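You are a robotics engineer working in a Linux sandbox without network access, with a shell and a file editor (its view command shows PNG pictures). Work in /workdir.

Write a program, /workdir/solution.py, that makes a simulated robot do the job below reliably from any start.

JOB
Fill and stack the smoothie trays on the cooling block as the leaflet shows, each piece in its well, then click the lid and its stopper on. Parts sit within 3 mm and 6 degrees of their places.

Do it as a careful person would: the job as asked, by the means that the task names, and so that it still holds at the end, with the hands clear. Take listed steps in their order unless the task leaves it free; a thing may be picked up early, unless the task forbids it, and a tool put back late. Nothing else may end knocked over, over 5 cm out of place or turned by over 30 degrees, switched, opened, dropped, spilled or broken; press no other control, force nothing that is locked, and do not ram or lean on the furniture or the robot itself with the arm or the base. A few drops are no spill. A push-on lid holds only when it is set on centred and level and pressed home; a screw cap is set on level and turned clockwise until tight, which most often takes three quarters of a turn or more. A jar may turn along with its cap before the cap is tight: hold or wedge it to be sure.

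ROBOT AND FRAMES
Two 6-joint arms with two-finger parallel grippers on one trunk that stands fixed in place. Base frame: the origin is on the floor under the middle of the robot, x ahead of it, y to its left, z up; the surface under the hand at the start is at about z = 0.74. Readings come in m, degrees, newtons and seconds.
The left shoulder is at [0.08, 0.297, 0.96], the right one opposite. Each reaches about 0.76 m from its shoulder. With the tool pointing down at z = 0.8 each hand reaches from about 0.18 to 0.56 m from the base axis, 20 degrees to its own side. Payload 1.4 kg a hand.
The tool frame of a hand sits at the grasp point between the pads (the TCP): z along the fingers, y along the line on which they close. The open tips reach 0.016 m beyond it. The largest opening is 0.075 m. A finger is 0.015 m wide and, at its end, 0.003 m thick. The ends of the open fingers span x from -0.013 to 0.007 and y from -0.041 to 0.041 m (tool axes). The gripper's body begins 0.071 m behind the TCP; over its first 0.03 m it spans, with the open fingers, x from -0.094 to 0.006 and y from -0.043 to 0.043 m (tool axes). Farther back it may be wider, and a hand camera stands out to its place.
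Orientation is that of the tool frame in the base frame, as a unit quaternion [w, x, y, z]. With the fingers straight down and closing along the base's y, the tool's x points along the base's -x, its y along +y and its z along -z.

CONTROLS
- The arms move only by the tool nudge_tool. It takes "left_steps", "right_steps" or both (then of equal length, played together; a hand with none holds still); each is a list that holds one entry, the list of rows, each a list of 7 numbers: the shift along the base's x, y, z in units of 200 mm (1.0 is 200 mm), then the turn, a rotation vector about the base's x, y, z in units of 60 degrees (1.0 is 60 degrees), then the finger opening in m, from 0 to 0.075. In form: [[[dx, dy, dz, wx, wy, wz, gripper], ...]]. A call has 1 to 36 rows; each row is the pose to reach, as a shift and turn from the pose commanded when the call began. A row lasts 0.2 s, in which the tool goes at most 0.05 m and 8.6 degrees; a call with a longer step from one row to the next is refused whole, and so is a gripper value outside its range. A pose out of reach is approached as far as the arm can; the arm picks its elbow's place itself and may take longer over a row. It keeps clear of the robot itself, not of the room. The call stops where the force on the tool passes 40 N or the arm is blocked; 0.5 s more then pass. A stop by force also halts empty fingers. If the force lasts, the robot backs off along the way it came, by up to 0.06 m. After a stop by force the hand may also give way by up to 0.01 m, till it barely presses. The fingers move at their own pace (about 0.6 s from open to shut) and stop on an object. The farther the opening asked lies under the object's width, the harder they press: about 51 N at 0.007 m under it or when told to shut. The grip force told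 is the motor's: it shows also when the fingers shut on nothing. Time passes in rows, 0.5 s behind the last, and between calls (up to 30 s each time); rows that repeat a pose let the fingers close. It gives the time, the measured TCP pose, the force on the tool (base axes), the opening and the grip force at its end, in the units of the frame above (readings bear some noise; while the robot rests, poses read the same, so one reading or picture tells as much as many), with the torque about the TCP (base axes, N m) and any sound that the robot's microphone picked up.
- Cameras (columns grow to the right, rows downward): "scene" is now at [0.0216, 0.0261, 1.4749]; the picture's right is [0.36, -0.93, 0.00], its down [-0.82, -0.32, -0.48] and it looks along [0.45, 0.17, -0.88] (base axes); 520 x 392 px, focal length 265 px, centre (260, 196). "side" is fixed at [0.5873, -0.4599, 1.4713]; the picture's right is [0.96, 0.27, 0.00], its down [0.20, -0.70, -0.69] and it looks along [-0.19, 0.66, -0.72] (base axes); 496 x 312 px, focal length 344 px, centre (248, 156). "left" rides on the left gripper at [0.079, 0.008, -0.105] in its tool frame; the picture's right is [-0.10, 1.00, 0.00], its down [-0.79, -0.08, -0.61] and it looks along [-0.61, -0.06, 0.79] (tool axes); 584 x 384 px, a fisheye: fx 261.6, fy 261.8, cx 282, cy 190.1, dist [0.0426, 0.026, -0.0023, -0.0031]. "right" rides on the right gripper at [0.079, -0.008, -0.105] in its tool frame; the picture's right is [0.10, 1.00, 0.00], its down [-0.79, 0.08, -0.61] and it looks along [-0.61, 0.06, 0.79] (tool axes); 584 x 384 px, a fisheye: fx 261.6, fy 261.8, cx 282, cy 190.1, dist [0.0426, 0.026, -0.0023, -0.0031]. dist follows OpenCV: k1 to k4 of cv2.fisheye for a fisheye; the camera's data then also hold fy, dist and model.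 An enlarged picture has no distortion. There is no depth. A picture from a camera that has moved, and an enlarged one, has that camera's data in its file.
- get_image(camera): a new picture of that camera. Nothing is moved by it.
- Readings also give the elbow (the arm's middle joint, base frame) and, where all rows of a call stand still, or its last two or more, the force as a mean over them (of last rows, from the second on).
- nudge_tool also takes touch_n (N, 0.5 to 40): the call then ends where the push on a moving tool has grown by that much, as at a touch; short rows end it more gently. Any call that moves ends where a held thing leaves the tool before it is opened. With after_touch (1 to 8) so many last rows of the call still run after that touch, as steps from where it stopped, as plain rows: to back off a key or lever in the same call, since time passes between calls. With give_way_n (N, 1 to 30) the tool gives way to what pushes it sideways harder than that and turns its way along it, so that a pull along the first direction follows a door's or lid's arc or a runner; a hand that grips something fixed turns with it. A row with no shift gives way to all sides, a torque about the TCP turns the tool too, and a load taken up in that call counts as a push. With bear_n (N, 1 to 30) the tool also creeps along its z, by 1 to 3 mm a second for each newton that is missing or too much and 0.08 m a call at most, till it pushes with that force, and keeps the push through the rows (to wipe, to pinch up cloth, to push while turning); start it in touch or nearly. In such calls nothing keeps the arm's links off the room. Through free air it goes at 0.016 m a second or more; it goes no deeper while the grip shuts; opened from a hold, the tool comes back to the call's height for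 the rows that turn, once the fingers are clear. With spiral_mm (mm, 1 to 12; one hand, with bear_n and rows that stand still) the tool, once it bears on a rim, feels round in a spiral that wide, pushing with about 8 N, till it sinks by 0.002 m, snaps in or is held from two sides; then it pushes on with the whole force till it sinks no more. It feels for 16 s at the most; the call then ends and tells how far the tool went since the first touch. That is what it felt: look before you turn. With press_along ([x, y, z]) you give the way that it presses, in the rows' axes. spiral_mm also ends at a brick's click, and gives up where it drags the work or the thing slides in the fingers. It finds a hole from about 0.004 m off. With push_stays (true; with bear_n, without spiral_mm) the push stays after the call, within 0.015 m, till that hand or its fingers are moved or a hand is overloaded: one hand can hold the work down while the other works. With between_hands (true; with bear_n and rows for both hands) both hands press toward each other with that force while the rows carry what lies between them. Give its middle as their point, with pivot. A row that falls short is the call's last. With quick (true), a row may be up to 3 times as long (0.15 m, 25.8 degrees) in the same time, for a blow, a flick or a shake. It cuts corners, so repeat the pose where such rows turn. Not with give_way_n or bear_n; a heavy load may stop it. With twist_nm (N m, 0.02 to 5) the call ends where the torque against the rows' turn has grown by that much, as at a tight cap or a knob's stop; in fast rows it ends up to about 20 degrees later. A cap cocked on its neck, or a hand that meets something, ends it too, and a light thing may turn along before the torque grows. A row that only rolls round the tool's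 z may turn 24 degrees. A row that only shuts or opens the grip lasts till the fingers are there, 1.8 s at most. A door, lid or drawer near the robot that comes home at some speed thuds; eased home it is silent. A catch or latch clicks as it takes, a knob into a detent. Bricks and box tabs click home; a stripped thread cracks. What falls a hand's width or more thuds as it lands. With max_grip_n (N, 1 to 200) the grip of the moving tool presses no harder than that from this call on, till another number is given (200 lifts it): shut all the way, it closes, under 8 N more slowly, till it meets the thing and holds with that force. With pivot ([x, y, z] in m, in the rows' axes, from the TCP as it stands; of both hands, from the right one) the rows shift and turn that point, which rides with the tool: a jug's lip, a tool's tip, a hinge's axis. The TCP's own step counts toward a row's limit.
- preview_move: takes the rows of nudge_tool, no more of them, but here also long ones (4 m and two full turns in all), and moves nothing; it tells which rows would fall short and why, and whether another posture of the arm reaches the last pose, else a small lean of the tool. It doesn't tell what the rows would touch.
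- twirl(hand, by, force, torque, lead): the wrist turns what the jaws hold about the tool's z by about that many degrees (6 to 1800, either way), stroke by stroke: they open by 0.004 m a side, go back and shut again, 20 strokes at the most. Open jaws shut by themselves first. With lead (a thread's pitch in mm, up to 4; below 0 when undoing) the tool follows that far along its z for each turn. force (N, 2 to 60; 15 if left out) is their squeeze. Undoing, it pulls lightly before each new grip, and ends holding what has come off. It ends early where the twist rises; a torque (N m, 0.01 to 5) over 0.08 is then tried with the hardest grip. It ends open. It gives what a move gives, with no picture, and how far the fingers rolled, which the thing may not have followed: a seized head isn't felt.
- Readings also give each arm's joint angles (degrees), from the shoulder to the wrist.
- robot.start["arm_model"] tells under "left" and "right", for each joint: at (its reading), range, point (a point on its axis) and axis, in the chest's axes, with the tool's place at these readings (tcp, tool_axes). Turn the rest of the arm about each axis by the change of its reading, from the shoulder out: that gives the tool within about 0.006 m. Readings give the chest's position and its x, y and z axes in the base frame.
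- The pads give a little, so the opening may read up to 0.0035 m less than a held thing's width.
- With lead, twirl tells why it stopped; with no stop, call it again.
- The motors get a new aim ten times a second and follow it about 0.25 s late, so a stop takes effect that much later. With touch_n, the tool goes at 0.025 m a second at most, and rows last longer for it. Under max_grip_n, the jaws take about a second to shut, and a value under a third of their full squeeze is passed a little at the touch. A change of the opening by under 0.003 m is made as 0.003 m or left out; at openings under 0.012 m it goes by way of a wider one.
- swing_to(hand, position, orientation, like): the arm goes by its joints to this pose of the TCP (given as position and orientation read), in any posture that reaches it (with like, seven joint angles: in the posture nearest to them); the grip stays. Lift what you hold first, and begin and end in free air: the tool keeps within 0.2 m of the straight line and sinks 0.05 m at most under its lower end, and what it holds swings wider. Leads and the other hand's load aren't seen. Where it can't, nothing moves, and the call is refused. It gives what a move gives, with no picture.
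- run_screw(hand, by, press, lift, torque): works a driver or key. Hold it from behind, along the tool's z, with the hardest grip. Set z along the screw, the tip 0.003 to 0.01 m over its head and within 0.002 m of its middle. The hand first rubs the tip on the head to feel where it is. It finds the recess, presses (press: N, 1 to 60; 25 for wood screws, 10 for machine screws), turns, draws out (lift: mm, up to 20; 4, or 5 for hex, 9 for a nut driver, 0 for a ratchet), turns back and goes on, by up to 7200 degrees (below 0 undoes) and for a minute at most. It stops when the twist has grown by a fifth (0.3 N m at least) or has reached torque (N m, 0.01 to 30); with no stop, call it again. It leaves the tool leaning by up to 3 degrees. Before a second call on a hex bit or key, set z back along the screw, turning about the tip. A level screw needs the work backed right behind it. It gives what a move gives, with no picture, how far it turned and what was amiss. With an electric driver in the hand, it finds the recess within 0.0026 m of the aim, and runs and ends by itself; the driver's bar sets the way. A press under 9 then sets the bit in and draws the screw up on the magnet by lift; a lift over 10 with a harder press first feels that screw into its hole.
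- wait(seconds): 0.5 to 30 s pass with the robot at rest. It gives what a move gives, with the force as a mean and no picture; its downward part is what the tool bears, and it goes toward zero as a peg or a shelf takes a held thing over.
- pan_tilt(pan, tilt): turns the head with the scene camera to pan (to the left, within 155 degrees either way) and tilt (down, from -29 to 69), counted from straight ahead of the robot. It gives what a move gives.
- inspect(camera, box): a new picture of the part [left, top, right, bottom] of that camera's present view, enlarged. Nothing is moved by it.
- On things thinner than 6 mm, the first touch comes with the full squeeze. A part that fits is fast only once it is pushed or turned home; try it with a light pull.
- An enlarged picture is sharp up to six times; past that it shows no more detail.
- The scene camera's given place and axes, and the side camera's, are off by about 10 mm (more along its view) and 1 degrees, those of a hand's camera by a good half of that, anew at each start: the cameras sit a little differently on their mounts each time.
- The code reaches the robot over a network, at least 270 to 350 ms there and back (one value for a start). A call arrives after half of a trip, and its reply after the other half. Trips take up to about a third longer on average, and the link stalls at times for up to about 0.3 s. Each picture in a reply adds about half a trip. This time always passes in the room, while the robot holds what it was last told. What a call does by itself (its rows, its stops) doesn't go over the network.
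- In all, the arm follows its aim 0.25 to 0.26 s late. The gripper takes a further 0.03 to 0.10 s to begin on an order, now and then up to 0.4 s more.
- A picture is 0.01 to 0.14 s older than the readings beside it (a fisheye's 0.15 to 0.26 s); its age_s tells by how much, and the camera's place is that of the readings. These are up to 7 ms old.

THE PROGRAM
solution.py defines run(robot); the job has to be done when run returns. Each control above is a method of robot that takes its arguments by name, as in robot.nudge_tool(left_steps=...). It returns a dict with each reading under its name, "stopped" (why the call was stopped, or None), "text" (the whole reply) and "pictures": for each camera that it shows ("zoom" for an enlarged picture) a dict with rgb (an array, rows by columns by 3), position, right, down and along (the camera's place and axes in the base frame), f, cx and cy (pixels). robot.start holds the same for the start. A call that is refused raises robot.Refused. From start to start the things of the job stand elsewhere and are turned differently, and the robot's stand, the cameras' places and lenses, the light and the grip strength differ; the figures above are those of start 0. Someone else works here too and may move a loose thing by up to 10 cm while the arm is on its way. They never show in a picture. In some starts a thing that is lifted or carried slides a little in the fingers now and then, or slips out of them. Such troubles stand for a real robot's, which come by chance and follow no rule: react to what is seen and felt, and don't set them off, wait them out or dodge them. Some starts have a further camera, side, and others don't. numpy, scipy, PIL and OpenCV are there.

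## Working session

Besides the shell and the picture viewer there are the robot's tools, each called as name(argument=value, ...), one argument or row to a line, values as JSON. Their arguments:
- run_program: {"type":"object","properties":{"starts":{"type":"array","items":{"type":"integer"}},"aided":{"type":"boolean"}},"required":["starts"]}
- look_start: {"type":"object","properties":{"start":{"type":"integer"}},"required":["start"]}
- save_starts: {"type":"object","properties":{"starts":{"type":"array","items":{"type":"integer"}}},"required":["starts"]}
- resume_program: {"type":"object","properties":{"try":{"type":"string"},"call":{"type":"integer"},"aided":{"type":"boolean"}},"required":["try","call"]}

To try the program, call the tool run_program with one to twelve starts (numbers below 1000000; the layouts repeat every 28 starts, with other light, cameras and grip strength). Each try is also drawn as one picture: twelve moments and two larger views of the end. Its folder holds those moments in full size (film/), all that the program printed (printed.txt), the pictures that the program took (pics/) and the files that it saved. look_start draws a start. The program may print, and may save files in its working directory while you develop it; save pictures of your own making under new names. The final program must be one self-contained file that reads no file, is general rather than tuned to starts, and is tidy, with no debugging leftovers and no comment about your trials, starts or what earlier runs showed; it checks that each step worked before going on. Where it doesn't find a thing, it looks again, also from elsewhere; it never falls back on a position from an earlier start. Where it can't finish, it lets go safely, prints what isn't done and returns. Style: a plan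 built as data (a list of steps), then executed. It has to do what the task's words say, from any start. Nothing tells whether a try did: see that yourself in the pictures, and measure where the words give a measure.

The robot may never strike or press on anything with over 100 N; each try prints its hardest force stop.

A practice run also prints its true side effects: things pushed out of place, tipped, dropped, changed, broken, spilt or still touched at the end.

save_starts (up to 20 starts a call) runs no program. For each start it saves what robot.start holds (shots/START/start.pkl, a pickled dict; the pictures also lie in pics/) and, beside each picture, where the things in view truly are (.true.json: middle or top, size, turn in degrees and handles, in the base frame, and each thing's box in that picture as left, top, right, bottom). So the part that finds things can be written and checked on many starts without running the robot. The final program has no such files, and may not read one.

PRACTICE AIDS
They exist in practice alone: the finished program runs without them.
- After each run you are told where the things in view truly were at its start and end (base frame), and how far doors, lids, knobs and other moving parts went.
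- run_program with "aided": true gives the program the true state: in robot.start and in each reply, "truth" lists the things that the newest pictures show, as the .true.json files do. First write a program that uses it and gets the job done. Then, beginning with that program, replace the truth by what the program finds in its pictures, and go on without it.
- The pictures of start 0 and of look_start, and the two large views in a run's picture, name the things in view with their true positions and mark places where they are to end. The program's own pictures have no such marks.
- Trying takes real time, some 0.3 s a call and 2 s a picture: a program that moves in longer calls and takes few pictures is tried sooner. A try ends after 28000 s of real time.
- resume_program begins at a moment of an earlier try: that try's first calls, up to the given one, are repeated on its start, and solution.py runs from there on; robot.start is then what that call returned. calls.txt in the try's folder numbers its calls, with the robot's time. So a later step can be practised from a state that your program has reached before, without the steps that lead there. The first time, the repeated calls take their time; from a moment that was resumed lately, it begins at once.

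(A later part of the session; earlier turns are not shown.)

```bash
cd /workdir && cat src/g_plan.py src/y_steps.py
```

```text
# ---------------------------------------------------------------- keeping clear and choosing grips

def hand_points(opening):
    """Points on the fingers, palm, camera and wrist, in the tool frame."""
    rails = [[(row[x], side * (opening / 2 + row[y]), row[0]) for row in FINGER]
             for x, y, side in product((1, 2), (3, 4), (1, -1))]
    heights = np.array([0.016, 0.012, 0.007, 0.002, -0.004, -0.01, -0.017, -0.025, -0.034, -0.044, -0.051, -0.058])
    fingers = np.array([[np.interp(-heights, -FINGER[:, 0], column) for column in np.transpose(rail)] for rail in rails])
    fingers = np.concatenate([fingers, (fingers[2:4] + fingers[6:8]) / 2]).transpose(0, 2, 1).reshape(-1, 3)
    palm = list(product(np.linspace(-0.097, 0.01, 6), np.linspace(-0.05, 0.05, 5), [-0.053]))
    wrist = lathe([(0.032, -0.11), (0.035, -0.16), (0.05, -0.2)], 8) - TCP_ASIDE * X
    return np.vstack([fingers, palm, PALM, HAND_CAMERA, wrist, [(0.035, 0, -0.11)]])


class Terrain:
    """A height map of everything that a hand must keep clear of, widened by several margins."""

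    CELL, CORNER, CELLS = 0.0015, np.array([0.1, -0.55]), (560, 960)
    PENALTIES = {0.0015: 30, 0.003: 2.5, 0.006: 0.8, 0.012: 0.25}

    def __init__(self, room, without=None):
        self.heights, self.eye, self.relays = np.full(self.CELLS, TABLE_Z, np.float32), room.eye[:3, 3], room.relays
        solids = [PLATE] + [transform(pose, rectangle(half, 0.011, 0)[0]) for pose, half in room.boards]
        solids += [strip + room.board[:3, 3] for strip in LEAFLET]
        solids += [transform(thing.pose, solid) for thing in room.things if thing is not without for solid in BODIES[thing.kind]]
        for solid in sorted(solids, key=lambda solid: solid[:, 2].max()):
            outline = np.round((solid[:, :2] - self.CORNER) / self.CELL)[:, ::-1].astype(np.int32)
            cv2.fillConvexPoly(self.heights, cv2.convexHull(outline), float(max(solid[:, 2].max(), TABLE_Z)))
        self.widened = []
        for margin in self.PENALTIES:
            cells = round(margin / self.CELL)
            disc = norm(np.mgrid[-cells:cells + 1, -cells:cells + 1], axis=0) < cells - 0.2
            self.widened.append(cv2.dilate(self.heights, disc.astype(np.uint8)).ravel())

    def cells(self, points):
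        cells = ((points[..., :2] - self.CORNER) / self.CELL + 0.5).astype(int).clip(0, np.subtract(self.CELLS, 1))
        return cells @ [self.CELLS[1], 1]

    def crowding(self, poses, points):
        """A penalty for each pose that grows as the points come near things."""
        points = transform(poses, points)
        cells = self.cells(points)
        depths = [(heights[cells] - points[..., 2]).max(-1) for heights in self.widened]
        return sum(penalty * np.clip((depth + 0.002) / 0.003, 0, 1) for penalty, depth in zip(self.PENALTIES.values(), depths))

    def free_spots(self, spots, radius):
        """Those of some places that the head sees and around which the table or the board is bare, at that height."""
        cells = self.cells(spots[:, None] + np.vstack([around(0, reach) for reach in np.linspace(0, radius, 4)]))
        low, high = self.heights.ravel()[cells].min(1), self.widened[-1][cells].max(1)
        spots = np.c_[spots[:, :2], high][(high < low + 0.001) & (high < BOARD_Z + 0.001)]
        rays = spots + np.multiply.outer(np.linspace(0.01, 0.25, 25), self.eye - spots) + around(0, 0.012)[::3, None, None]
        return spots[(self.widened[-1][self.cells(rays)] < rays[..., 2]).all((0, 1))]

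    def lift_needed(self, poses, points):
        points = transform(poses, points)
        return (self.widened[-1][self.cells(points)] - points[..., 2]).max(-1)


Grip = namedtuple("Grip", "width opening force point")
GRIPS = {
    "banana": Grip(0.0302, 0.012, None, 0.0115 * Z),
    "apricot": Grip(0.031, 0.011, 4.0, 0.012 * Z),
    "date": Grip(0.0199, 0.012, None, 0.012 * Z),
    "nut": Grip(0.020, 0.011, 4.0, 0.012 * Z),
    "stopper": Grip(0.014, 0.016, 45, 0.011 * Z),
    "lid": Grip(2 * KNOB_RADIUS, 0.016, 45, 0.0105 * Z),
    **dict.fromkeys(TRAYS, Grip(WALL, 0.019, 45, 0.006 * Z)),
}
LONG_WIDTH, SLANT_WIDTH, FLANGE_WIDTH, OVER_RIDGE = 0.040, 0.0172, 0.022, 0.0025
STEEP, STEEPEST = 43 * DEG, 54 * DEG
LEAN_RANGE = (-26 * DEG, 40 * DEG)
RELAY_COST, CRAMPED_COST, BLOCKED_COST = 5.0, 16.0, 25.0
PRESSED = ("lid", "stopper")
HARD_TO_SEE_ON = {"banana": BOARD_Z, "nut": BOARD_Z, "lid": TABLE_Z}


def upright_lean(held):
    """How far the tool leans, camera side down, when a thing that it holds so is upright."""
    return np.arctan2(-held[:, 2, 0], -held[:, 2, 2])


def holds(thing, aside, over):
    """Ways to hold a thing from above: tool poses in its frame, the widths gripped and how much each is disliked."""
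    kind, width = thing.kind, GRIPS[thing.kind].width
    if kind in TRAYS:
        spots = [(level((along, side * (RIM_HALF[1] - WALL / 2), -0.009)), width, 250 * along ** 2)
                 for side in (1, -1) for along in (-0.06, -0.03, 0, 0.03, 0.06)]
        spots += [(level((side * (RIM_HALF[0] - WALL / 2), along, -0.009), np.pi / 2), width, 0.5 + 250 * along ** 2)
                  for side in (1, -1) for along in (-0.03, 0, 0.03)]
    elif kind in ROUND or kind == "lid":
        rings = {"stopper": [(0.0125, width, 0), (0.002, FLANGE_WIDTH, 4)], "lid": [(0.009, width, 0)]}.get(kind, [(0, width, 0)])
        spots = [(level(height * Z, yaw), *ring) for height, *ring in rings for yaw in np.arange(0, 180, 15) * DEG]
        spots += [(frame(SHAPES[kind].middle, thing.pose[:3, :3].T) @ turn(Z, yaw), FLANGE_WIDTH, 9)
                  for yaw in np.arange(0, 180, 15) * DEG if kind == "stopper" and tilt_of(thing.pose) > TOPPLED / 2]
    else:
        spots = [(np.eye(4), width, 0)] + [(turn(thing.pose[2, :3], yaw * DEG) @ turn(Z, np.pi / 2), LONG_WIDTH, 0.7 + yaw ** 2 / 56)
                                           for yaw in (0, -8, 8, -15, 15, -23, 23)]
        rolls = ((30, 3), (60, 1), (120, 1)) if tilt_of(thing.pose) > TOPPLED / 2 else ((0, 2), (16, 1), (24, 2))
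        spots = spots * (over < 0.004) + [(turn(X, way * roll * DEG), SLANT_WIDTH, dislike) for roll, dislike in rolls for way in (1, -1)]
    skews = np.array([0, -10, 10, -20, 20, -28, 28] if kind in TRAYS else [0, -8, 8] if kind in PIECES else [0]) * DEG
    index, half_turn, skew, lean = np.array(list(product(range(len(spots)), (0, np.pi), skews, np.arange(0, 360, 7.5) * DEG))).T
    places, widths, dislikes = (np.array(column)[index.astype(int)] for column in zip(*spots))
    axes = places @ turn(Z, half_turn)
    taken, held = (axes @ turn(X, angle) @ turn(Y, np.pi - lean) for angle in (skew, skew * (kind not in TRAYS)))
    up = (thing.pose @ taken)[:, 2]
    offset = frame(-GRIPS[kind].point + 0.004 * up[:, :1] * X - np.abs(up[:, 1:2]) * widths[:, None] * 0.3 * Z)
    if kind in PIECES and thing.place[2] > USUAL_TOP["block"] or kind == "stopper" and tilt_of(thing.pose) > TOPPLED:
        over = OVER_RIDGE + over / 2
    offset = offset @ frame(aside * X + over * up[:, :3])
    keep = -up[:, 2] > np.cos(STEEPEST)
    if kind == "stopper":
        keep &= (widths == FLANGE_WIDTH) | (np.abs(upright_lean(held) - 20 * DEG) < 78 * DEG)
    too_high = over + 0.012 * np.abs(up[:, 1]) * (thing.kind in LONG) > 0.009
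    dislikes = dislikes + (skew != 0) * 1.0 + 5 * np.abs(skew) + 5 * (-up[:, 2] < np.cos(STEEP)) + 15 * too_high
    return (taken @ offset)[keep], (held @ offset)[keep], widths[keep], dislikes[keep]


def pose_costs(arm, terrain, poses, opening):
    """How awkward each tool pose is: its lean, a stretched arm, nearness to limits and to things, and a blocked view."""
    joints = arm.calibration.joints(poses)
    margin = joint_margin(joints)
    costs = np.where(margin > 0, (tilt_of(poses) / (30 * DEG)) ** 2 + 3 * np.exp(-margin.clip(0) / (5 * DEG)), np.inf)
    sight = np.linspace(0.5 * TIPS, arm.calibration.mount[:3, 3], 12)[4:]
    reachable = np.isfinite(costs)
    _, first, back = np.unique(poses[reachable].round(4) + 0.0, axis=0, return_index=True, return_inverse=True)
    crowding = [terrain.crowding(batch, hand_points(opening)) + 0.25 * terrain.crowding(batch, sight)
                for batch in np.array_split(poses[reachable][first], len(first) // 500 + 1)]
    costs[reachable] += np.concatenate(crowding)[back.ravel()]
    as_read = transform(arm.calibration.base @ forward(joints[reachable]), np.vstack([PALM, HAND_CAMERA]))
    off_plate = (as_read[..., ::2] - [PLATE_EDGE, PLATE_TOP]).max(-1).min(-1)
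    costs[reachable] += BLOCKED_COST * ((0.024 - off_plate).clip(0) / 0.016) ** 2
    costs += 0.05 * joints[..., ROLL] ** 2 + 3.5 * np.exp((LOWEST - joints)[..., ELBOW] / (16 * DEG))
    costs += np.exp((joints - HIGHEST)[..., WRIST].clip(max=0) / (10 * DEG))
    return np.where(costs < BLOCKED_COST, costs, np.inf)


def turned_copies(kind, pose):
    """The poses in which a part looks the same."""
    return pose @ turn(Z, np.arange(0, 360, 15 if kind in ROUND else 180) * DEG)


@dataclass(eq=False)
class Grasp:
    """pose: the tool's as it takes the thing; hold: the same in the thing's frame; onward: its cost at the seat, if it is to go there."""
    cost: float
    arm: Arm
    thing: Thing
    pose: np.ndarray
    hold: np.ndarray
    width: float
    onward: float | None
    tries: int = 0

    @property
    def point(self):
        """Where the thing's origin is in the tool frame."""
        return inv(self.hold)[:3, 3]

    @property
    def opening(self):
        return self.width + GRIPS[self.thing.kind].opening

    @property
    def load(self):
        """Points on the thing in the tool frame, set close along the lower edge of a tray or the lid."""
        points = np.vstack(BODIES[self.thing.kind])
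        if self.thing.kind not in SMALL:
            points = np.vstack([points, rectangle(RIM_HALF, 0, points[:, 2].min(), spacing=0.008)[0]])
        return transform(inv(self.hold), points)


def best_hold(shift, arm, terrain, thing, seat, failed, near=None, loyalty=1):
    """The best way for an arm to take a thing: for carrying it to its seat if that can be, else for setting it down."""
    taken, held, widths, costs = holds(thing, *shift)
    poses, onward = thing.pose @ taken, np.full(len(taken), np.inf)
    for width in set(widths):
        rows = widths == width
        costs[rows] += pose_costs(arm, terrain, poses[rows], width + GRIPS[thing.kind].opening)
        rows &= costs < costs.min() + 12
        if rows.any() and seat is not None and not (thing.kind in PIECES and tilt_of(thing.pose) > TOPPLED):
            goals = turned_copies(thing.kind, seat) @ held[rows, None]
            onward[rows] = 1.5 * pose_costs(arm, terrain, goals, width + GRIPS[thing.kind].opening).min(1)
    relayed = any(norm(place - thing.place) < 0.03 for place, _ in terrain.relays)
    onward += (thing.kind in PRESSED) * (tilt_of(held) / (24 * DEG)) ** 4
    onward += np.select([widths == GRIPS[thing.kind].width, (widths == LONG_WIDTH) & relayed], [0, 8], np.inf)
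    for pose in failed:
        shifts, spins = difference(poses, pose)
        costs += 1.5 * (norm(shifts, axis=1) < 0.02) * np.exp(-(norm(spins, axis=1) / (30 * DEG)) ** 2)
    if near is not None:
        shifts, spins = difference(poses, near)
        costs += loyalty * (np.tanh(norm(shifts, axis=1) / 0.1) + np.tanh(norm(spins, axis=1) / (20 * DEG)))
    upright = upright_lean(held)
    relay = RELAY_COST + np.minimum(7 * np.abs(upright - upright.clip(*LEAN_RANGE)) + 12 * np.abs(held[:, 2, 1]), 11)
    passed_on = arm.side == "left" or relayed
    relay += np.inf if thing.kind in TRAYS else 2 * RELAY_COST * (passed_on and tilt_of(thing.pose) < 10 * DEG)
    best = np.argmin(costs + np.minimum(onward, relay))
    return Grasp(costs[best] + min(onward[best], relay[best]), arm, thing, poses[best], held[best], widths[best],
                 onward[best] if onward[best] < relay[best] else None)


def best_grasp(arm, terrain, thing, *terms):
    """The best grasp by a thing's middle or, where there is no room for that, a little beside or above it."""
    grasps = [best_hold((0, 0), arm, terrain, thing, *terms)]
    if thing.kind in SMALL and grasps[0].cost > CRAMPED_COST:
        shifts = list(product((0, 0.0035, -0.0035), (0, 0.003))) + [(0, 0.006), (0, 0.0085)] * (thing.kind in LONG)
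        for shift in shifts[1:]:
            grasps.append(best_hold(shift, arm, terrain, thing, *terms))
            grasps[-1].cost += 1000 * norm(shift)
    return min(grasps, key=lambda grasp: grasp.cost)


def relay_poses(grasp, room):
    """Poses in which a part can be set down for the left arm, upright or nearer to that, else as it lay; and their costs."""
    kind, up, terrain = grasp.thing.kind, grasp.thing.pose[2, :3], Terrain(room)
    size = SHAPES[kind].radius
    grid = np.array(list(product(np.arange(room.table_edge + 0.06 + size / 2, 0.52, 0.012), np.arange(-0.16, 0.3, 0.012), [0])))
    spots, costs = [], []
    for radius, cramped in ((0.032, 0), (0.02, 1), (0.01, 3)):
        free = terrain.free_spots(grid, radius + size / 2)
        awkward = sum(((norm((free - ARM_BASES[side])[:, :2], axis=1) - 0.43) / 0.08) ** 2 for side in {"left", grasp.arm.side})
        awkward = awkward + 1.5 * (np.abs(free[:, 2] - HARD_TO_SEE_ON.get(kind, 0)) < 0.005)
        awkward = awkward + 2 * np.exp((0.12 + size - norm((free - room.top.place)[:, :2], axis=1)) / 0.04)
        for index in np.argsort(awkward):
            if len(spots) < 5 + 2 * cramped and all(norm(free[index] - spot) > 0.03 for spot in spots):
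                spots, costs = [*spots, free[index]], [*costs, awkward[index] + cramped]
    leans = [lean * DEG for lean in (0, 15, 30, 42, 60)[:4 if kind in ROUND else 5] if not lean or up[2] < np.cos((lean + 30) * DEG)]
    leans += [np.arccos(up[2])] if up[2] < np.cos(15 * DEG) else []
    index, lean, yaw = np.reshape(list(product(range(len(spots)), leans, np.arange(0, 360, 15) * DEG)), (-1, 3)).T
    poses = turn(Z, yaw) @ turn(unit(np.cross(up, Z)), lean)
    poses[:, :3, 3] = np.reshape(spots, (-1, 3))[index.astype(int)] + drop_of(kind, poses)[:, None] * Z
    facing_the_arm = (unit((poses[:, :3, 3] - ARM_BASES["left"])[:, :2]) * poses[:, :2, 2]).sum(1) ** 2
    no_gain = (lean > 0) & (np.cos(lean) < up[2] + 0.01)
    unsteady = np.minimum((lean / (22 if kind in ROUND else 12) / DEG) ** 2, 6) + lean
    in_the_way = np.where(terrain.lift_needed(poses, np.vstack(BODIES[kind])) > 0.003, np.inf, 0)
    costs = np.array(costs)[index.astype(int)] + unsteady + 8 * no_gain + 2 * facing_the_arm + in_the_way
    return np.array([*poses, grasp.thing.pose]), np.r_[costs, BLOCKED_COST]


Step = namedtuple("Step", "action part onto well")


def seat_of(step, base):
    """Where a step's part belongs, for the pose of what it goes onto."""
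    return well_seat(base, step.well, step.part) if step.well else base @ frame(RISE.get(step.part, KNOB_HEIGHT) * Z)

# ---------------------------------------------------------------- the plan

# What the leaflet shows in each tray's wells, from the bottom tray up.
FILLINGS = {
    "yellow tray": {"long 1": "date", "long 2": "date", "middle": "banana", "round 1": "banana", "round 2": "banana"},
    "green tray": {"long 1": "nut", "long 2": "nut", "middle": "apricot", "round 1": "banana", "round 2": "banana"},
    "pink tray": {"long 1": "date", "long 2": "date", "middle": "banana", "round 1": "apricot", "round 2": "apricot"},
}
TRIES = 18


def make_plan():
    plan, below = [], "block"
    for tray, filling in FILLINGS.items():
        plan += [Step("stack", tray, below, None)] + [Step("fill", piece, tray, well) for well, piece in filling.items()]
        below = tray
    return plan + [Step("close", "lid", below, None), Step("plug", "stopper", "lid", None)]


def describe(step):
    return f"{step.part} in the {step.onto} ({step.well})" if step.well else f"{step.part} on the {step.onto}"


def carry_out(worker, plan):
    """Work through the plan, looking before every try at what is done. Returns the steps that are left."""
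    todo, tries = plan, Counter()
    while todo and tries[todo[0]] <= TRIES:
        try:
            worker.recover()
            if not worker.ready:
                worker.get_ready()
            worker.survey()
            if not worker.held:
                todo = [step for step in plan if not worker.is_done(step, step not in todo)]
            if todo and not tries[todo[0]]:
                worker.start_afresh()
            if todo and tries[todo[0]] < TRIES:
                worker.attempt(plan, todo)
        except (Setback, ValueError, worker.robot.Refused) as setback:
            print(f"{describe(todo[0])}: {setback}")
        tries.update(todo[:1])
    return todo


def run(robot):
    worker = Worker(robot)
    left = carry_out(worker, make_plan())
    worker.leave()
    print("Not done: " + "; ".join(map(describe, left)) if left else "All steps are done.")
```

```bash
cd /workdir && sed -n 1,270p src/h_skills.py
```

```text
# ---------------------------------------------------------------- handling

HOVER, LET_GO = 0.04, 0.0025
SEEKING = np.vstack([0 * X, 0 * X, around(0, 0.0015)[[0, 6, 3, 9]], 0 * X, around(0, 0.0028)[[0, 6, 2, 8, 4, 10]]])
TIPPING, INSET, EASING = 0.006, 0.004, 0.0015
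CORNERS = np.array(list(product((1, -1), (1, -1), [0])))
PLAY = {**dict.fromkeys(PIECES, np.array([0.0015, 0.0007, 0.0006, 4 * DEG, 6 * DEG, 6 * DEG])),
        "stopper": np.array([0.003, 0.0007, 0.003, 3 * DEG, 14 * DEG, 6 * DEG]),
        **dict.fromkeys((*TRAYS, "lid"), freedom(0.006, 4, 4))}
TOURS = {"left": [("pink tray", 20), ("yellow tray", 70), ("green tray", -70), ("lid", -40), ("lid", 60)],
         "right": [("lid", -70), ("lid", 0), ("lid", 70)]}
SIGHTING_ERROR = np.diag(freedom(0.0008, 0.2, 0.2) ** 2)


class Worker:
    """The two arms and the head, and what they can do together."""

    def __init__(self, robot):
        self.robot = robot
        self.arms = [Arm(robot, side) for side in ARM_BASES]
        self.room = Room(robot)
        self.ready, self.held, self.step, self.clicked = False, None, None, set()
        self.start_afresh()

    def start_afresh(self):
        """Forget what was learnt from the tries at the last step."""
        self.tried, self.felt_thin, self.misses, self.correction = [], [], 0, np.zeros(3)

    def get_ready(self):
        """Calibrate the cameras and the arms; an arm once more if a part that it went by was moved meanwhile."""
        for arm in self.arms:
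            arm.anchor()
            arm.glide(np.linspace(arm.motors, arm.PARKED[arm.side], 20), 0.042)
            arm.find_mount()
        self.room.survey_flats()
        self.room.level_camera()
        self.survey()
        for arm in self.arms:
            for _ in range(3):
                marks = self.room.all(*dict(TOURS[arm.side]))
                self.calibrate(arm)
                self.survey()
                if all(any(apart(mark.kind, mark.pose, now.pose) < 0.003 for now in self.room.all(mark.kind)) for mark in marks):
                    break
        self.ready = True

    def survey(self):
        """Clear the head's view and look over the table, or with a full hand only at the stack."""
        if self.held:
            self.stand_by()
            self.room.follow_stack()
        else:
            for arm in self.arms:
                self.park(arm)
            self.room.survey_flats(self.clicked)
            self.room.survey_small()

    def travel(self, arm, goal, terrain, load=(), clearance=0.018, **options):
        """Go to some joint angles: straight up, over all that is in the way, and straight down."""
        points = np.vstack([hand_points(arm.gap), hand_points(max(arm.opening, arm.gap)), *load])
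        line = np.linspace(arm.motors, goal, int(np.abs(goal - arm.motors).max() / DEG) + 2)
        lift = np.zeros(len(line))
        for _ in range(3):
            lift += (terrain.lift_needed(arm.calibration.tool(raised(line, lift)), points) + clearance).clip(0)
            lift = np.minimum(np.maximum.accumulate(lift), np.maximum.accumulate(lift[::-1])[::-1])
        lift = ndimage.uniform_filter1d(ndimage.maximum_filter1d(lift, 17), 15, mode="nearest")
        path = [raised(line[0], np.linspace(0, lift[0], 8)), raised(line, lift), raised(goal, np.linspace(lift[-1], 0, 8))]
        climb = [0.011 if load else 0.018] * 8
        arm.glide(np.vstack(path), np.r_[climb, [0.04] * len(line), climb], **options)

    def hover(self, arm, pose, load=()):
        """With the other arm out of the way, go to just over a tool pose and anchor the arm for the fine moves that follow."""
        self.park(next(other for other in self.arms if other is not arm))
        self.travel(arm, raised(arm.calibration.joints(pose), HOVER), Terrain(self.room), load)
        if joint_margin(arm.motors) > 0:
            with suppress(self.robot.Refused):
                arm.anchor()

    def park(self, arm):
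        if np.abs(arm.motors - arm.PARKED[arm.side]).max() > 15 * DEG:
            self.travel(arm, arm.PARKED[arm.side], Terrain(self.room), hold=1)

    def vantage(self, arm, place, roll):
        """Joint angles from which the hand camera sees a place well, with the wrist rolled about so."""
        offset = place - ARM_BASES[arm.side]
        azimuth, distance = np.arctan2(offset[1], offset[0]), norm(offset[:2])
        lean, back, rolls = np.array(list(product(np.arange(0, 55, 5) * DEG, np.arange(0, 0.35, 0.02), (roll, roll / 2)))).T
        poses = level(place, azimuth) @ frame(np.outer(-back, X) + 0.095 * Z) @ turn(Y, np.pi - lean) @ turn(Z, rolls)
        joints = arm.calibration.joints(poses)
        seen = (inv(poses @ arm.calibration.mount) @ [*place, 1])[:, :3]
        off_axis = np.arccos(unit(seen) @ unit(np.array([0, -0.25, 1])))
        return joints[np.argmin(5 * norm(seen, axis=1) + 2 * off_axis ** 2 + 0.3 * lean + 0.3 * np.abs(rolls - roll)
                                + 100 * (joint_margin(joints) < 2 * DEG))]

    def calibrate(self, arm):
        """Learn an arm's errors by looking from several sides at parts that the head has measured."""
        arm.calibration = Calibration(ARM_BASES[arm.side], arm.calibration.mount)
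        terrain, cast_known = Terrain(self.room), False
        for kind, roll in TOURS[arm.side]:
            for thing in self.room.all(kind):
                self.travel(arm, self.vantage(arm, thing.place, roll * DEG), terrain, clearance=0.05)
                view = arm.look(around(thing.place, 0.14))
                if not cast_known:
                    view.cast = arm.camera.cast = cast_like(view, self.room.overview)
                    cast_known = True
                found = Fit(thing.pose, 0, None)
                for shift in (0 * X, *around(0, 0.025)[::2]):
                    if found.support < 0.55:
                        again = fit([view], SHAPES[kind], moved(thing.pose, shift), freedom(0.02, 5, 5), 0.025)
                        found = max(found, again, key=support_of)
                if found.support > 0.4:
                    arm.calibration.learn(arm.links, inv(view.pose) @ found.pose, thing.pose, SIGHTING_ERROR + 9 * found.covariance)

    def stand_by(self):
        """Take the held thing to the side of the stack."""
        grasp, arm = self.held, self.held.arm
        aside = self.room.top.place - ARM_BASES[arm.side]
        joints = np.array([0, 33, 85, 62, 0, 0]) * DEG
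        joints[AZIMUTH] = np.arctan2(aside[1], aside[0]) + (42 if arm.side == "left" else -42) * DEG
        joints[ROLL] = arm.motors[ROLL]
        terrain, points = Terrain(self.room), np.vstack([hand_points(arm.gap), grasp.load])
        lift = terrain.lift_needed(arm.calibration.tool(joints), points) + 0.025
        self.travel(arm, raised(joints, max(lift, 0)), terrain, [grasp.load])

    def sight(self, arm, thing, other_views=()):
        """A resting thing's pose as the arm's own camera sees it."""
        room, shape = self.room, SHAPES[thing.kind]
        view = arm.look(around(thing.place, shape.radius + 0.024))
        if thing.kind in SMALL:
            shift = room.spotted(room.without_walls(view, thing.place), thing)
            thing.pose = thing.pose if shift is None else moved(thing.pose, shift)
            may_lie_flat = thing.kind not in LONG or all(norm(thing.place - place) > 0.018 for place in self.felt_thin)
            found = resting_pose([view, *other_views], thing, room.floors(thing.place), may_lie_flat)
            if shift is None and found.support < 0.55:
                room.phantoms.append((thing.kind, thing.place))
                raise Setback(f"the {thing.kind} is no longer where it was")
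        else:
            found = fit([view], shape, thing.pose, freedom(0.004, 0.7, 1), 0.008)
        if found.support < (0.22 if thing is room.top else 0.35):
            raise Setback(f"the {thing.kind} does not look as it did")
        return room.top_up(found.pose) if thing.kind in PIECES else found.pose

    def check_hold(self):
        """Measure with the hand camera how the held thing lies in the fingers. Returns the view."""
        grasp, arm, kind = self.held, self.held.arm, self.held.thing.kind
        place = transform(arm.tool, grasp.point)
        view = arm.look(around(place, SHAPES[kind].radius + 0.015))
        if kind in PIECES:
            self.room.without_walls(view, place)
        eye, view.pose = view.pose, inv(arm.tool) @ view.pose
        found = fit([view], SHAPES[kind], inv(grasp.hold), PLAY[kind], 0.006 if kind in SMALL else 0.012)
        if found.support < 0.3:
            grasp.onward = None
            raise Setback(f"the {kind} is not in the hand as it should be")
        grasp.hold, view.pose = inv(found.pose), eye
        return view

    def watch_hold(self):
        """Measure with the head where the held tray or lid is, which also takes up what the arm is off by."""
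        self.check_hold()
        grasp, thing = self.held, self.held.thing
        expected = grasp.arm.tool @ inv(grasp.hold)
        view = self.room.look(around(expected[:3, 3] - 0.015 * Z, 0.125))
        found = fit([view], SHAPES[thing.kind], expected, freedom(0.003, 1, 1.5, 0.002), 0.008)
        if found.support > 0.25:
            grasp.hold = inv(found.pose) @ grasp.arm.tool
        return view, grasp.arm.tool @ inv(grasp.hold)

    def terrain_around(self, thing):
        return Terrain(self.room, thing if thing.kind in SMALL else None)

    def choose(self, things, seat):
        """The handiest grasp on any of some things."""
        grasps = []
        for thing in sorted(things, key=lambda thing: norm(thing.place - self.room.top.place)):
            terrain, tries = self.terrain_around(thing), sum(norm(pose[:3, 3] - thing.place) < 0.03 for pose in self.tried)
            for arm in self.arms:
                grasps.append(best_grasp(arm, terrain, thing, seat, self.tried))
                grasps[-1].cost += 2 * tries
                if grasps[-1].cost < 2.5:
                    return grasps[-1]
        best = min(grasps, key=lambda grasp: grasp.cost)
        if np.isinf(best.cost):
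            raise Setback(f"no {best.thing.kind} is within reach")
        return best

    def choose_roughly(self, things, seat):
        """A first grasp on things seen from afar, which may lie higher than they seem to."""
        for _ in range(3):
            with suppress(Setback):
                return self.choose(things, seat)
            for thing in things:
                thing.pose = moved(thing.pose, 0.006 * unit(self.room.eye[:3, 3] - thing.place))
        return self.choose(things, seat)

    def approach(self, grasp, seat):
        """Hover over a thing and look at it again from close by, till the grasp planned from there holds good."""
        room, thing, failed = self.room, grasp.thing, self.tried
        head_views = [room.without_walls(room.look(around(thing.place, 0.03)), thing.place)] if thing.kind in SMALL else []
        head_views = [view for view in head_views if room.spotted(view, thing) is not None]
        for attempt in range(4):
            arm, planned, grasp.arm.opening = grasp.arm, grasp, grasp.opening
            self.tried = [*failed, planned.pose]
            self.hover(arm, planned.pose)
            thing.pose = self.sight(arm, thing, head_views)
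            grasp = best_grasp(arm, self.terrain_around(thing), thing, seat, failed, planned.pose, 1 + 2 * attempt)
            shift, spin = difference(grasp.pose, planned.pose)
            if grasp.cost > planned.cost + 10:
                grasp = self.choose([thing], seat)
            elif norm(shift) < 0.012 and norm(spin) < (20 + 5 * attempt) * DEG:
                return grasp
        raise Setback(f"no steady grasp was found for the {thing.kind}")

    def grip_fault(self, grasp):
        """What the shut fingers' gap and force show to be amiss. A long piece on its side looks flat, but is thinner."""
        arm, thing = grasp.arm, grasp.thing
        if thing.kind == "stopper" and arm.gap > 0.016:
            grasp.width, grasp.onward = FLANGE_WIDTH, None
        if abs(arm.gap + 0.0015 - grasp.width) > (0.0022 if thing.kind in TRAYS else 0.005) or arm.grip_force < 2 * NO_GRIP:
            return f"the fingers did not close on the {thing.kind}"
        if thing.kind in LONG and tilt_of(thing.pose) < 10 * DEG and arm.gap < 0.0178 < grasp.width:
            self.felt_thin.append(thing.place)
            return f"the {thing.kind} lies on its side"
        return None

    def pick(self, grasp, seat):
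        grasp = self.approach(grasp, seat)
        arm, thing, grip = grasp.arm, grasp.thing, GRIPS[grasp.thing.kind]
        arm.opening = grasp.opening
        arm.poise(grasp.pose, grip.point, 0.019)
        arm.settle(moved(grasp.pose, 0.017 * Z), grip.point, 0.0025, rounds=3)
        if arm.settle(grasp.pose, grip.point, 0.001, rounds=3) > 0.004:
            arm.rise(0.02)
            raise Setback(f"the fingers did not get round the {thing.kind}")
        arm.settle(grasp.pose, grip.point, 0.001, rounds=2)
        arm.shut(grip.force, max(grasp.width + 0.002 * (tilt_of(thing.pose) > 15 * DEG), grip.width))
        if fault := self.grip_fault(grasp):
            arm.open(grasp.opening)
            arm.rise(0.02)
            raise Setback(fault)
        grasp.hold = grasp.hold @ frame((transform(inv(grasp.pose) @ arm.tool, grip.point) - grip.point) * [1, 0, 1])
        self.held, self.felt_thin, arm.clicked = grasp, [], False
        self.room.things.remove(thing)
        arm.rise(0.02)
        if thing.kind not in SMALL:
            self.draw_clear()
        self.check_hold()

    def draw_clear(self):
        """Draw the held tray or lid away from anything tall that stands so close that it could be caught on the way up."""
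        grasp, arm, terrain = self.held, self.held.arm, Terrain(self.room)
        shifts = np.vstack([0 * X, *(around(0, reach) for reach in (0.012, 0.025, 0.04))])
        joints = shifted(arm.motors, shifts)
        poses, skirt = arm.calibration.tool(joints), rectangle(RIM_HALF + 0.02, 0, 0.02 - drop_of(grasp.thing.kind, np.eye(4)))[0]
        costs = terrain.crowding(poses, np.vstack([hand_points(arm.gap), grasp.load])) + 5 * norm(shifts, axis=1)
        costs += 0.6 * terrain.crowding(poses @ inv(grasp.hold), skirt) + 2 * norm(difference(poses, arm.tool)[1], axis=1)
        if best := costs.argmin():
            grasp.pose, grasp.thing.pose = moved(grasp.pose, shifts[best]), moved(grasp.thing.pose, shifts[best])
            arm.glide(np.linspace(arm.motors, joints[best], 4), 0.005)

    def handiest(self, goals, costs=0):
        """The best of some goal poses for the held thing, unless it has shifted so in the fingers that none will do."""
        grasp = self.held
        poses = moved(goals @ grasp.hold, LET_GO * (grasp.thing.kind in PIECES) * Z)
        costs = costs + pose_costs(grasp.arm, Terrain(self.room), poses, grasp.opening)
        if not costs.min() < (grasp.onward or np.inf) + 7:
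            grasp.onward = None
            raise Setback(f"the {grasp.thing.kind} can't be put down as it is held")
        return goals[costs.argmin()]
```

```bash
cd /workdir && sed -n 270,500p src/h_skills.py
```

```text
        return goals[costs.argmin()]

    def carry(self, goals, costs=0):
        """Take the held thing to just over the handiest of some goal poses, and return that one."""
        grasp, goal = self.held, self.handiest(goals, costs)
        self.hover(grasp.arm, goal @ grasp.hold, [grasp.load])
        return goal

    def lower(self, goal, height, tolerance, rounds=5, foot=(0, 0, 0)):
        """Creep until the held thing, or a given point of it, is at a height over its goal. Returns the miss."""
        grasp = self.held
        radius = max(SHAPES[grasp.thing.kind].radius, 0.02)
        return grasp.arm.settle(moved(goal @ grasp.hold, height * Z), transform(inv(grasp.hold), foot), tolerance, rounds, radius)

    def release(self):
        grasp, self.held = self.held, None
        self.room.things.append(Thing(grasp.thing.kind, grasp.arm.tool @ inv(grasp.hold)))
        grasp.arm.open(grasp.opening)
        grasp.arm.rise(0.018)

    def set_down(self):
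        """Put the held part where the left arm can take it well."""
        grasp, thing, self.held.onward = self.held, self.held.thing, None
        goal = self.carry(*relay_poses(grasp, self.room))
        self.room.relays.append((goal[:3, 3], np.cross(goal[:3, :3] @ np.cross(thing.pose[2, :3], Z), Z)))
        with suppress(Setback):
            self.check_hold()
        grasp.arm.poise(goal @ grasp.hold, grasp.point, 0.012)
        self.lower(goal, 0.002 * (thing.kind != "stopper"), 0.0015, rounds=3)
        self.release()

    def put_back(self):
        """Let go of the held thing where it was taken."""
        grasp, arm = self.held, self.held.arm
        self.hover(arm, grasp.pose, [grasp.load])
        arm.poise(grasp.pose, TIPS, 0.005)
        self.release()

    def aim(self, seat):
        """A seat's pose as the holding hand's camera sees it."""
        top, arm = self.room.top, self.held.arm
        seen = inv(arm.calibration.camera(arm.links)) @ self.sight(arm, top)
        arm.calibration.learn(arm.links, seen, top.pose, 2 * SIGHTING_ERROR)
        self.check_hold()
        return arm.calibration.camera(arm.links) @ seen @ inv(top.pose) @ seat

    def fill(self, seat):
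        """Lay the held piece into its well, with the fingertips kept just clear of the well's ridge."""
        grasp, arm, miss = self.held, self.held.arm, 0
        for height, tolerance, rounds in ((0.007, 0.002, 2), (LET_GO, 0.0009, 4), (LET_GO, 0.0009, 6)):
            goal = moved(self.aim(seat), self.correction)
            self.handiest(seat[None])
            shift, spin = difference(goal @ grasp.hold, arm.tool)
            if norm(shift) > 0.02 or norm(spin) > 5 * DEG:
                arm.poise(goal @ grasp.hold, grasp.point, 0.013)
            ridge = WELL_RIDGE_Z - WELL_FLOOR_Z - drop_of(grasp.thing.kind, np.eye(4))
            clear = ridge + 0.0025 - transform(grasp.hold, np.vstack(finger_solids(arm.gap)))[:, 2].min()
            miss = self.lower(goal, max(height, clear) + 0.0012 * (miss > 1.5), tolerance, rounds) / tolerance
        if miss > 3:
            raise Setback(f"the {grasp.thing.kind} did not get down into its well")
        self.release()

    def nest(self, seat):
        """Dip a corner of the held tray or lid into the rim below, draw it against that rim's walls and lay it level."""
        grasp, arm, kind, top = self.held, self.held.arm, self.held.thing.kind, self.room.top
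        view, pose = self.watch_hold()
        view.hidden = view.cover([np.vstack(BODIES[kind])], pose)
        below = fit([view], SHAPES[top.kind], top.pose, freedom(0.003, 0.1, 1, 0.0003), 0.004)
        if below.support < 0.2 or norm(difference(below.pose, top.pose)[0]) > 0.005:
            raise Setback(f"the {top.kind} is no longer where it was")
        corner = CORNERS[np.argsort(-CORNERS @ grasp.hold[:3, 3])[self.misses % 4]]
        self.misses += 1
        foot = corner * [*RIM_HALF - WALL, 0] - drop_of(kind, np.eye(4)) * Z
        tipped = seat @ frame(foot, rotation(np.cross(Z, corner * TIPPING / [*2 * RIM_HALF, 1]))) @ frame(-foot)
        outward = seat[:3, :3] @ corner
        arm.poise(tipped @ grasp.hold, transform(inv(grasp.hold), foot), 0.017)
        self.lower(moved(tipped, -INSET * outward), 0.010, 0.002, 3, foot)
        self.watch_hold()
        self.lower(moved(tipped, -INSET * outward), FOOT[kind] - 0.004, 0.001, 4, foot)
        self.lower(tipped, FOOT[kind] - 0.004, 0.001, 1, foot)
        arm.push(arm.motors, transform(inv(grasp.hold), foot), 1.6 * outward)
        shift = (transform(arm.tool @ inv(grasp.hold), foot) - transform(seat, foot)) * [1, 1, 0]
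        target = moved(seat, shift) @ grasp.hold
        arm.push(arm.calibration.joints(target), TIPS, outward - 6 * Z)
        return target, outward

    def stack(self, seat):
        """Nest the held tray, and ease it back from the walls to the middle of the rim below."""
        grasp, arm = self.held, self.held.arm
        target, outward = self.nest(seat)
        arm.push(arm.calibration.joints(target), TIPS, 0 * Z)
        self.lower(moved(arm.tool @ inv(grasp.hold), -EASING * outward), 0.001, 0.0005, 4)
        self.release()

    def click_home(self, target):
        """Press the held part down, and let go of it once it has clicked."""
        grasp, kind = self.held, self.held.thing.kind
        grasp.arm.press(target, grasp.point)
        if not grasp.arm.clicked:
            grasp.arm.rise(0.015)
            raise Setback(f"the {kind} did not click")
        self.clicked.add(kind)
        self.release()

    def close(self, seat):
        self.click_home(self.nest(seat)[0])

    def sight_hole(self, goal):
        """The mouth of the lid's hole, measured in the same close view as the held stopper."""
        view, grasp = self.check_hold(), self.held
        stopper = view.cover(BODIES["stopper"], grasp.arm.tool @ inv(grasp.hold))
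        view.hidden |= ndimage.binary_dilation(stopper, iterations=6)
        return fit([view], KNOB, goal, freedom(0.002, 0.1, 0.01), 0.003).pose

    def plug(self, seat):
        """Put the held stopper's peg into the lid's hole, aiming a little differently after each miss, and press it home."""
        grasp, arm, goal, peg = self.held, self.held.arm, self.aim(seat), FOOT["stopper"]
        for _ in range(4):
            arm.poise(goal @ grasp.hold, grasp.point, peg + 0.010)
            self.lower(goal, peg + 0.004, 0.0015, 3, -peg * Z)
            aside = SEEKING[self.misses % len(SEEKING)] - arm.drift(grasp.point, 0.002)
            self.misses += 1
            goal = self.sight_hole(goal)
            self.lower(moved(goal, aside), peg + 0.002, 0.0004, 8, -peg * Z)
            arm.dip()
            goal = self.sight_hole(goal)
            tip = transform(inv(goal) @ arm.tool @ inv(grasp.hold), -peg * Z)
            if tip[2] < -0.0022 or arm.clicked:
                return self.click_home(goal @ grasp.hold)
            arm.rise(0.012)
        raise Setback("the stopper missed its hole")

    def recover(self):
        """After a setback: get the arms in hand again, and open any fingers that have nothing left to hold."""
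        grasp = self.held
        if grasp and grasp.arm.clicked:
            self.clicked.add(grasp.thing.kind)
            self.held = None
        elif grasp:
            grasp.arm.rest(hold=5)
            if grasp.arm.gap < max(0.3 * grasp.width, grasp.width - 0.008) or grasp.arm.grip_force < NO_GRIP:
                self.held = None
        for arm in self.arms:
            if arm.shut_from and not self.held:
                arm.open(arm.shut_from)
            arm.back_off()

    def leave(self):
        """Put back what is held and take the hands away."""
        for _ in range(3):
            with suppress(Setback, self.robot.Refused):
                self.recover()
                if self.held:
                    self.put_back()
        for arm in self.arms:
            with suppress(Setback, self.robot.Refused):
                self.park(arm)

    def is_done(self, step, was_done):
        room = self.room
        if step.action != "fill":
            return step.part in (room.stacked if step.action == "stack" else self.clicked)
        if step.onto != room.top.kind:
            return step.onto in room.stacked
        if any(room.on_stack(flat) for flat in room.all(*RISE) if flat is not room.top):
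            return was_done
        return room.sits(step.part, seat_of(step, room.top.pose), 1.2 if was_done else 1.0)

    def search(self, kind):
        """Look for a missing part with the head turned other ways, then with the hand cameras behind the stack."""
        room, found = self.room, self.room.search(kind)
        for arm, way in product(self.arms, around(0, 0.13)[::3]) if kind in SMALL else ():
            if not found:
                place = (room.top.place + way) * [1, 1, 0] + BOARD_Z * Z
                self.survey()
                self.travel(arm, raised(self.vantage(arm, place, 0), 0.13), Terrain(room))
                seen = room.find_small(arm.look(around(place, 0.15)), expected=True)
                found = [thing for thing in seen if thing.kind == kind and thing.support > SURE and norm(thing.place - place) < 0.16]
        room.things = distinct(found + room.things)
        return [thing for thing in found if thing in room.things]

    def look_into_stack(self):
        """Look behind the top tray's walls, where the head does not see, with a hand camera."""
        room, arm = self.room, self.arms[0]
        for roll in (-90, 90):
            self.travel(arm, self.vantage(arm, room.top.place + 0.02 * Z, roll * DEG), Terrain(room))
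            found = distinct(room.find_on_stack(arm.look(around(room.top.place, 0.115)))[1])
            room.things += [thing for thing in found if all(norm(thing.place - other.place) > 0.019 for other in room.all(*PIECES))]

    def fetch(self, plan, todo):
        """Pick up the part for the next step, but before that any piece that lies astray on the stack."""
        room, top = self.room, self.room.top
        seats = {step: seat_of(step, top.pose) for step in plan if step.onto == top.kind}
        taken = [(step.part, seat[:3, 3]) for step, seat in seats.items() if step.well and step not in todo]

        def loose(kinds, support):
            return [thing for thing in room.all(*kinds) if thing.support > support
                    and not any(kind == thing.kind and norm(thing.place - place) < 0.012 for kind, place in taken)]

        if top.kind in TRAYS and any(len(loose([kind], SURE)) < sum(step.part == kind for step in todo) for kind in PIECES):
            self.look_into_stack()
        things = list(filter(room.on_stack, loose(PIECES, SURE)))[:1]
        if things:
            self.step = min((step for step in seats if step in todo and step.part == things[0].kind),
                            key=lambda step: norm(seats[step][:3, 3] - things[0].place), default=None)
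            miss = (things[0].place - seats.get(self.step, top.pose)[:3, 3])
            if norm(miss) < 0.005:
                self.correction = (self.correction - miss * [0.4, 0.4, 0]).clip(-0.0015, 0.0015)
        else:
            self.step, kind = todo[0], todo[0].part
            things = (loose([kind], SURE) or self.search(kind) or loose([kind], LIKELY))[:sum(step.part == kind for step in todo)]
            if not things:
                raise Setback(f"no {kind} is in sight")
        self.pick(self.choose_roughly(things, seats.get(self.step)), seats.get(self.step))

    def attempt(self, plan, todo):
        """One try at getting on with the steps that are still to do."""
        if not self.held:
            self.fetch(plan, todo)
        self.held.tries += 1
        if self.held.onward and self.held.tries <= 3:
            seats = turned_copies(self.step.part, seat_of(self.step, self.room.top.pose))
            getattr(self, self.step.action)(self.carry(seats))
        elif self.held.thing.kind in TRAYS:
            self.put_back()
        else:
            self.set_down()
```

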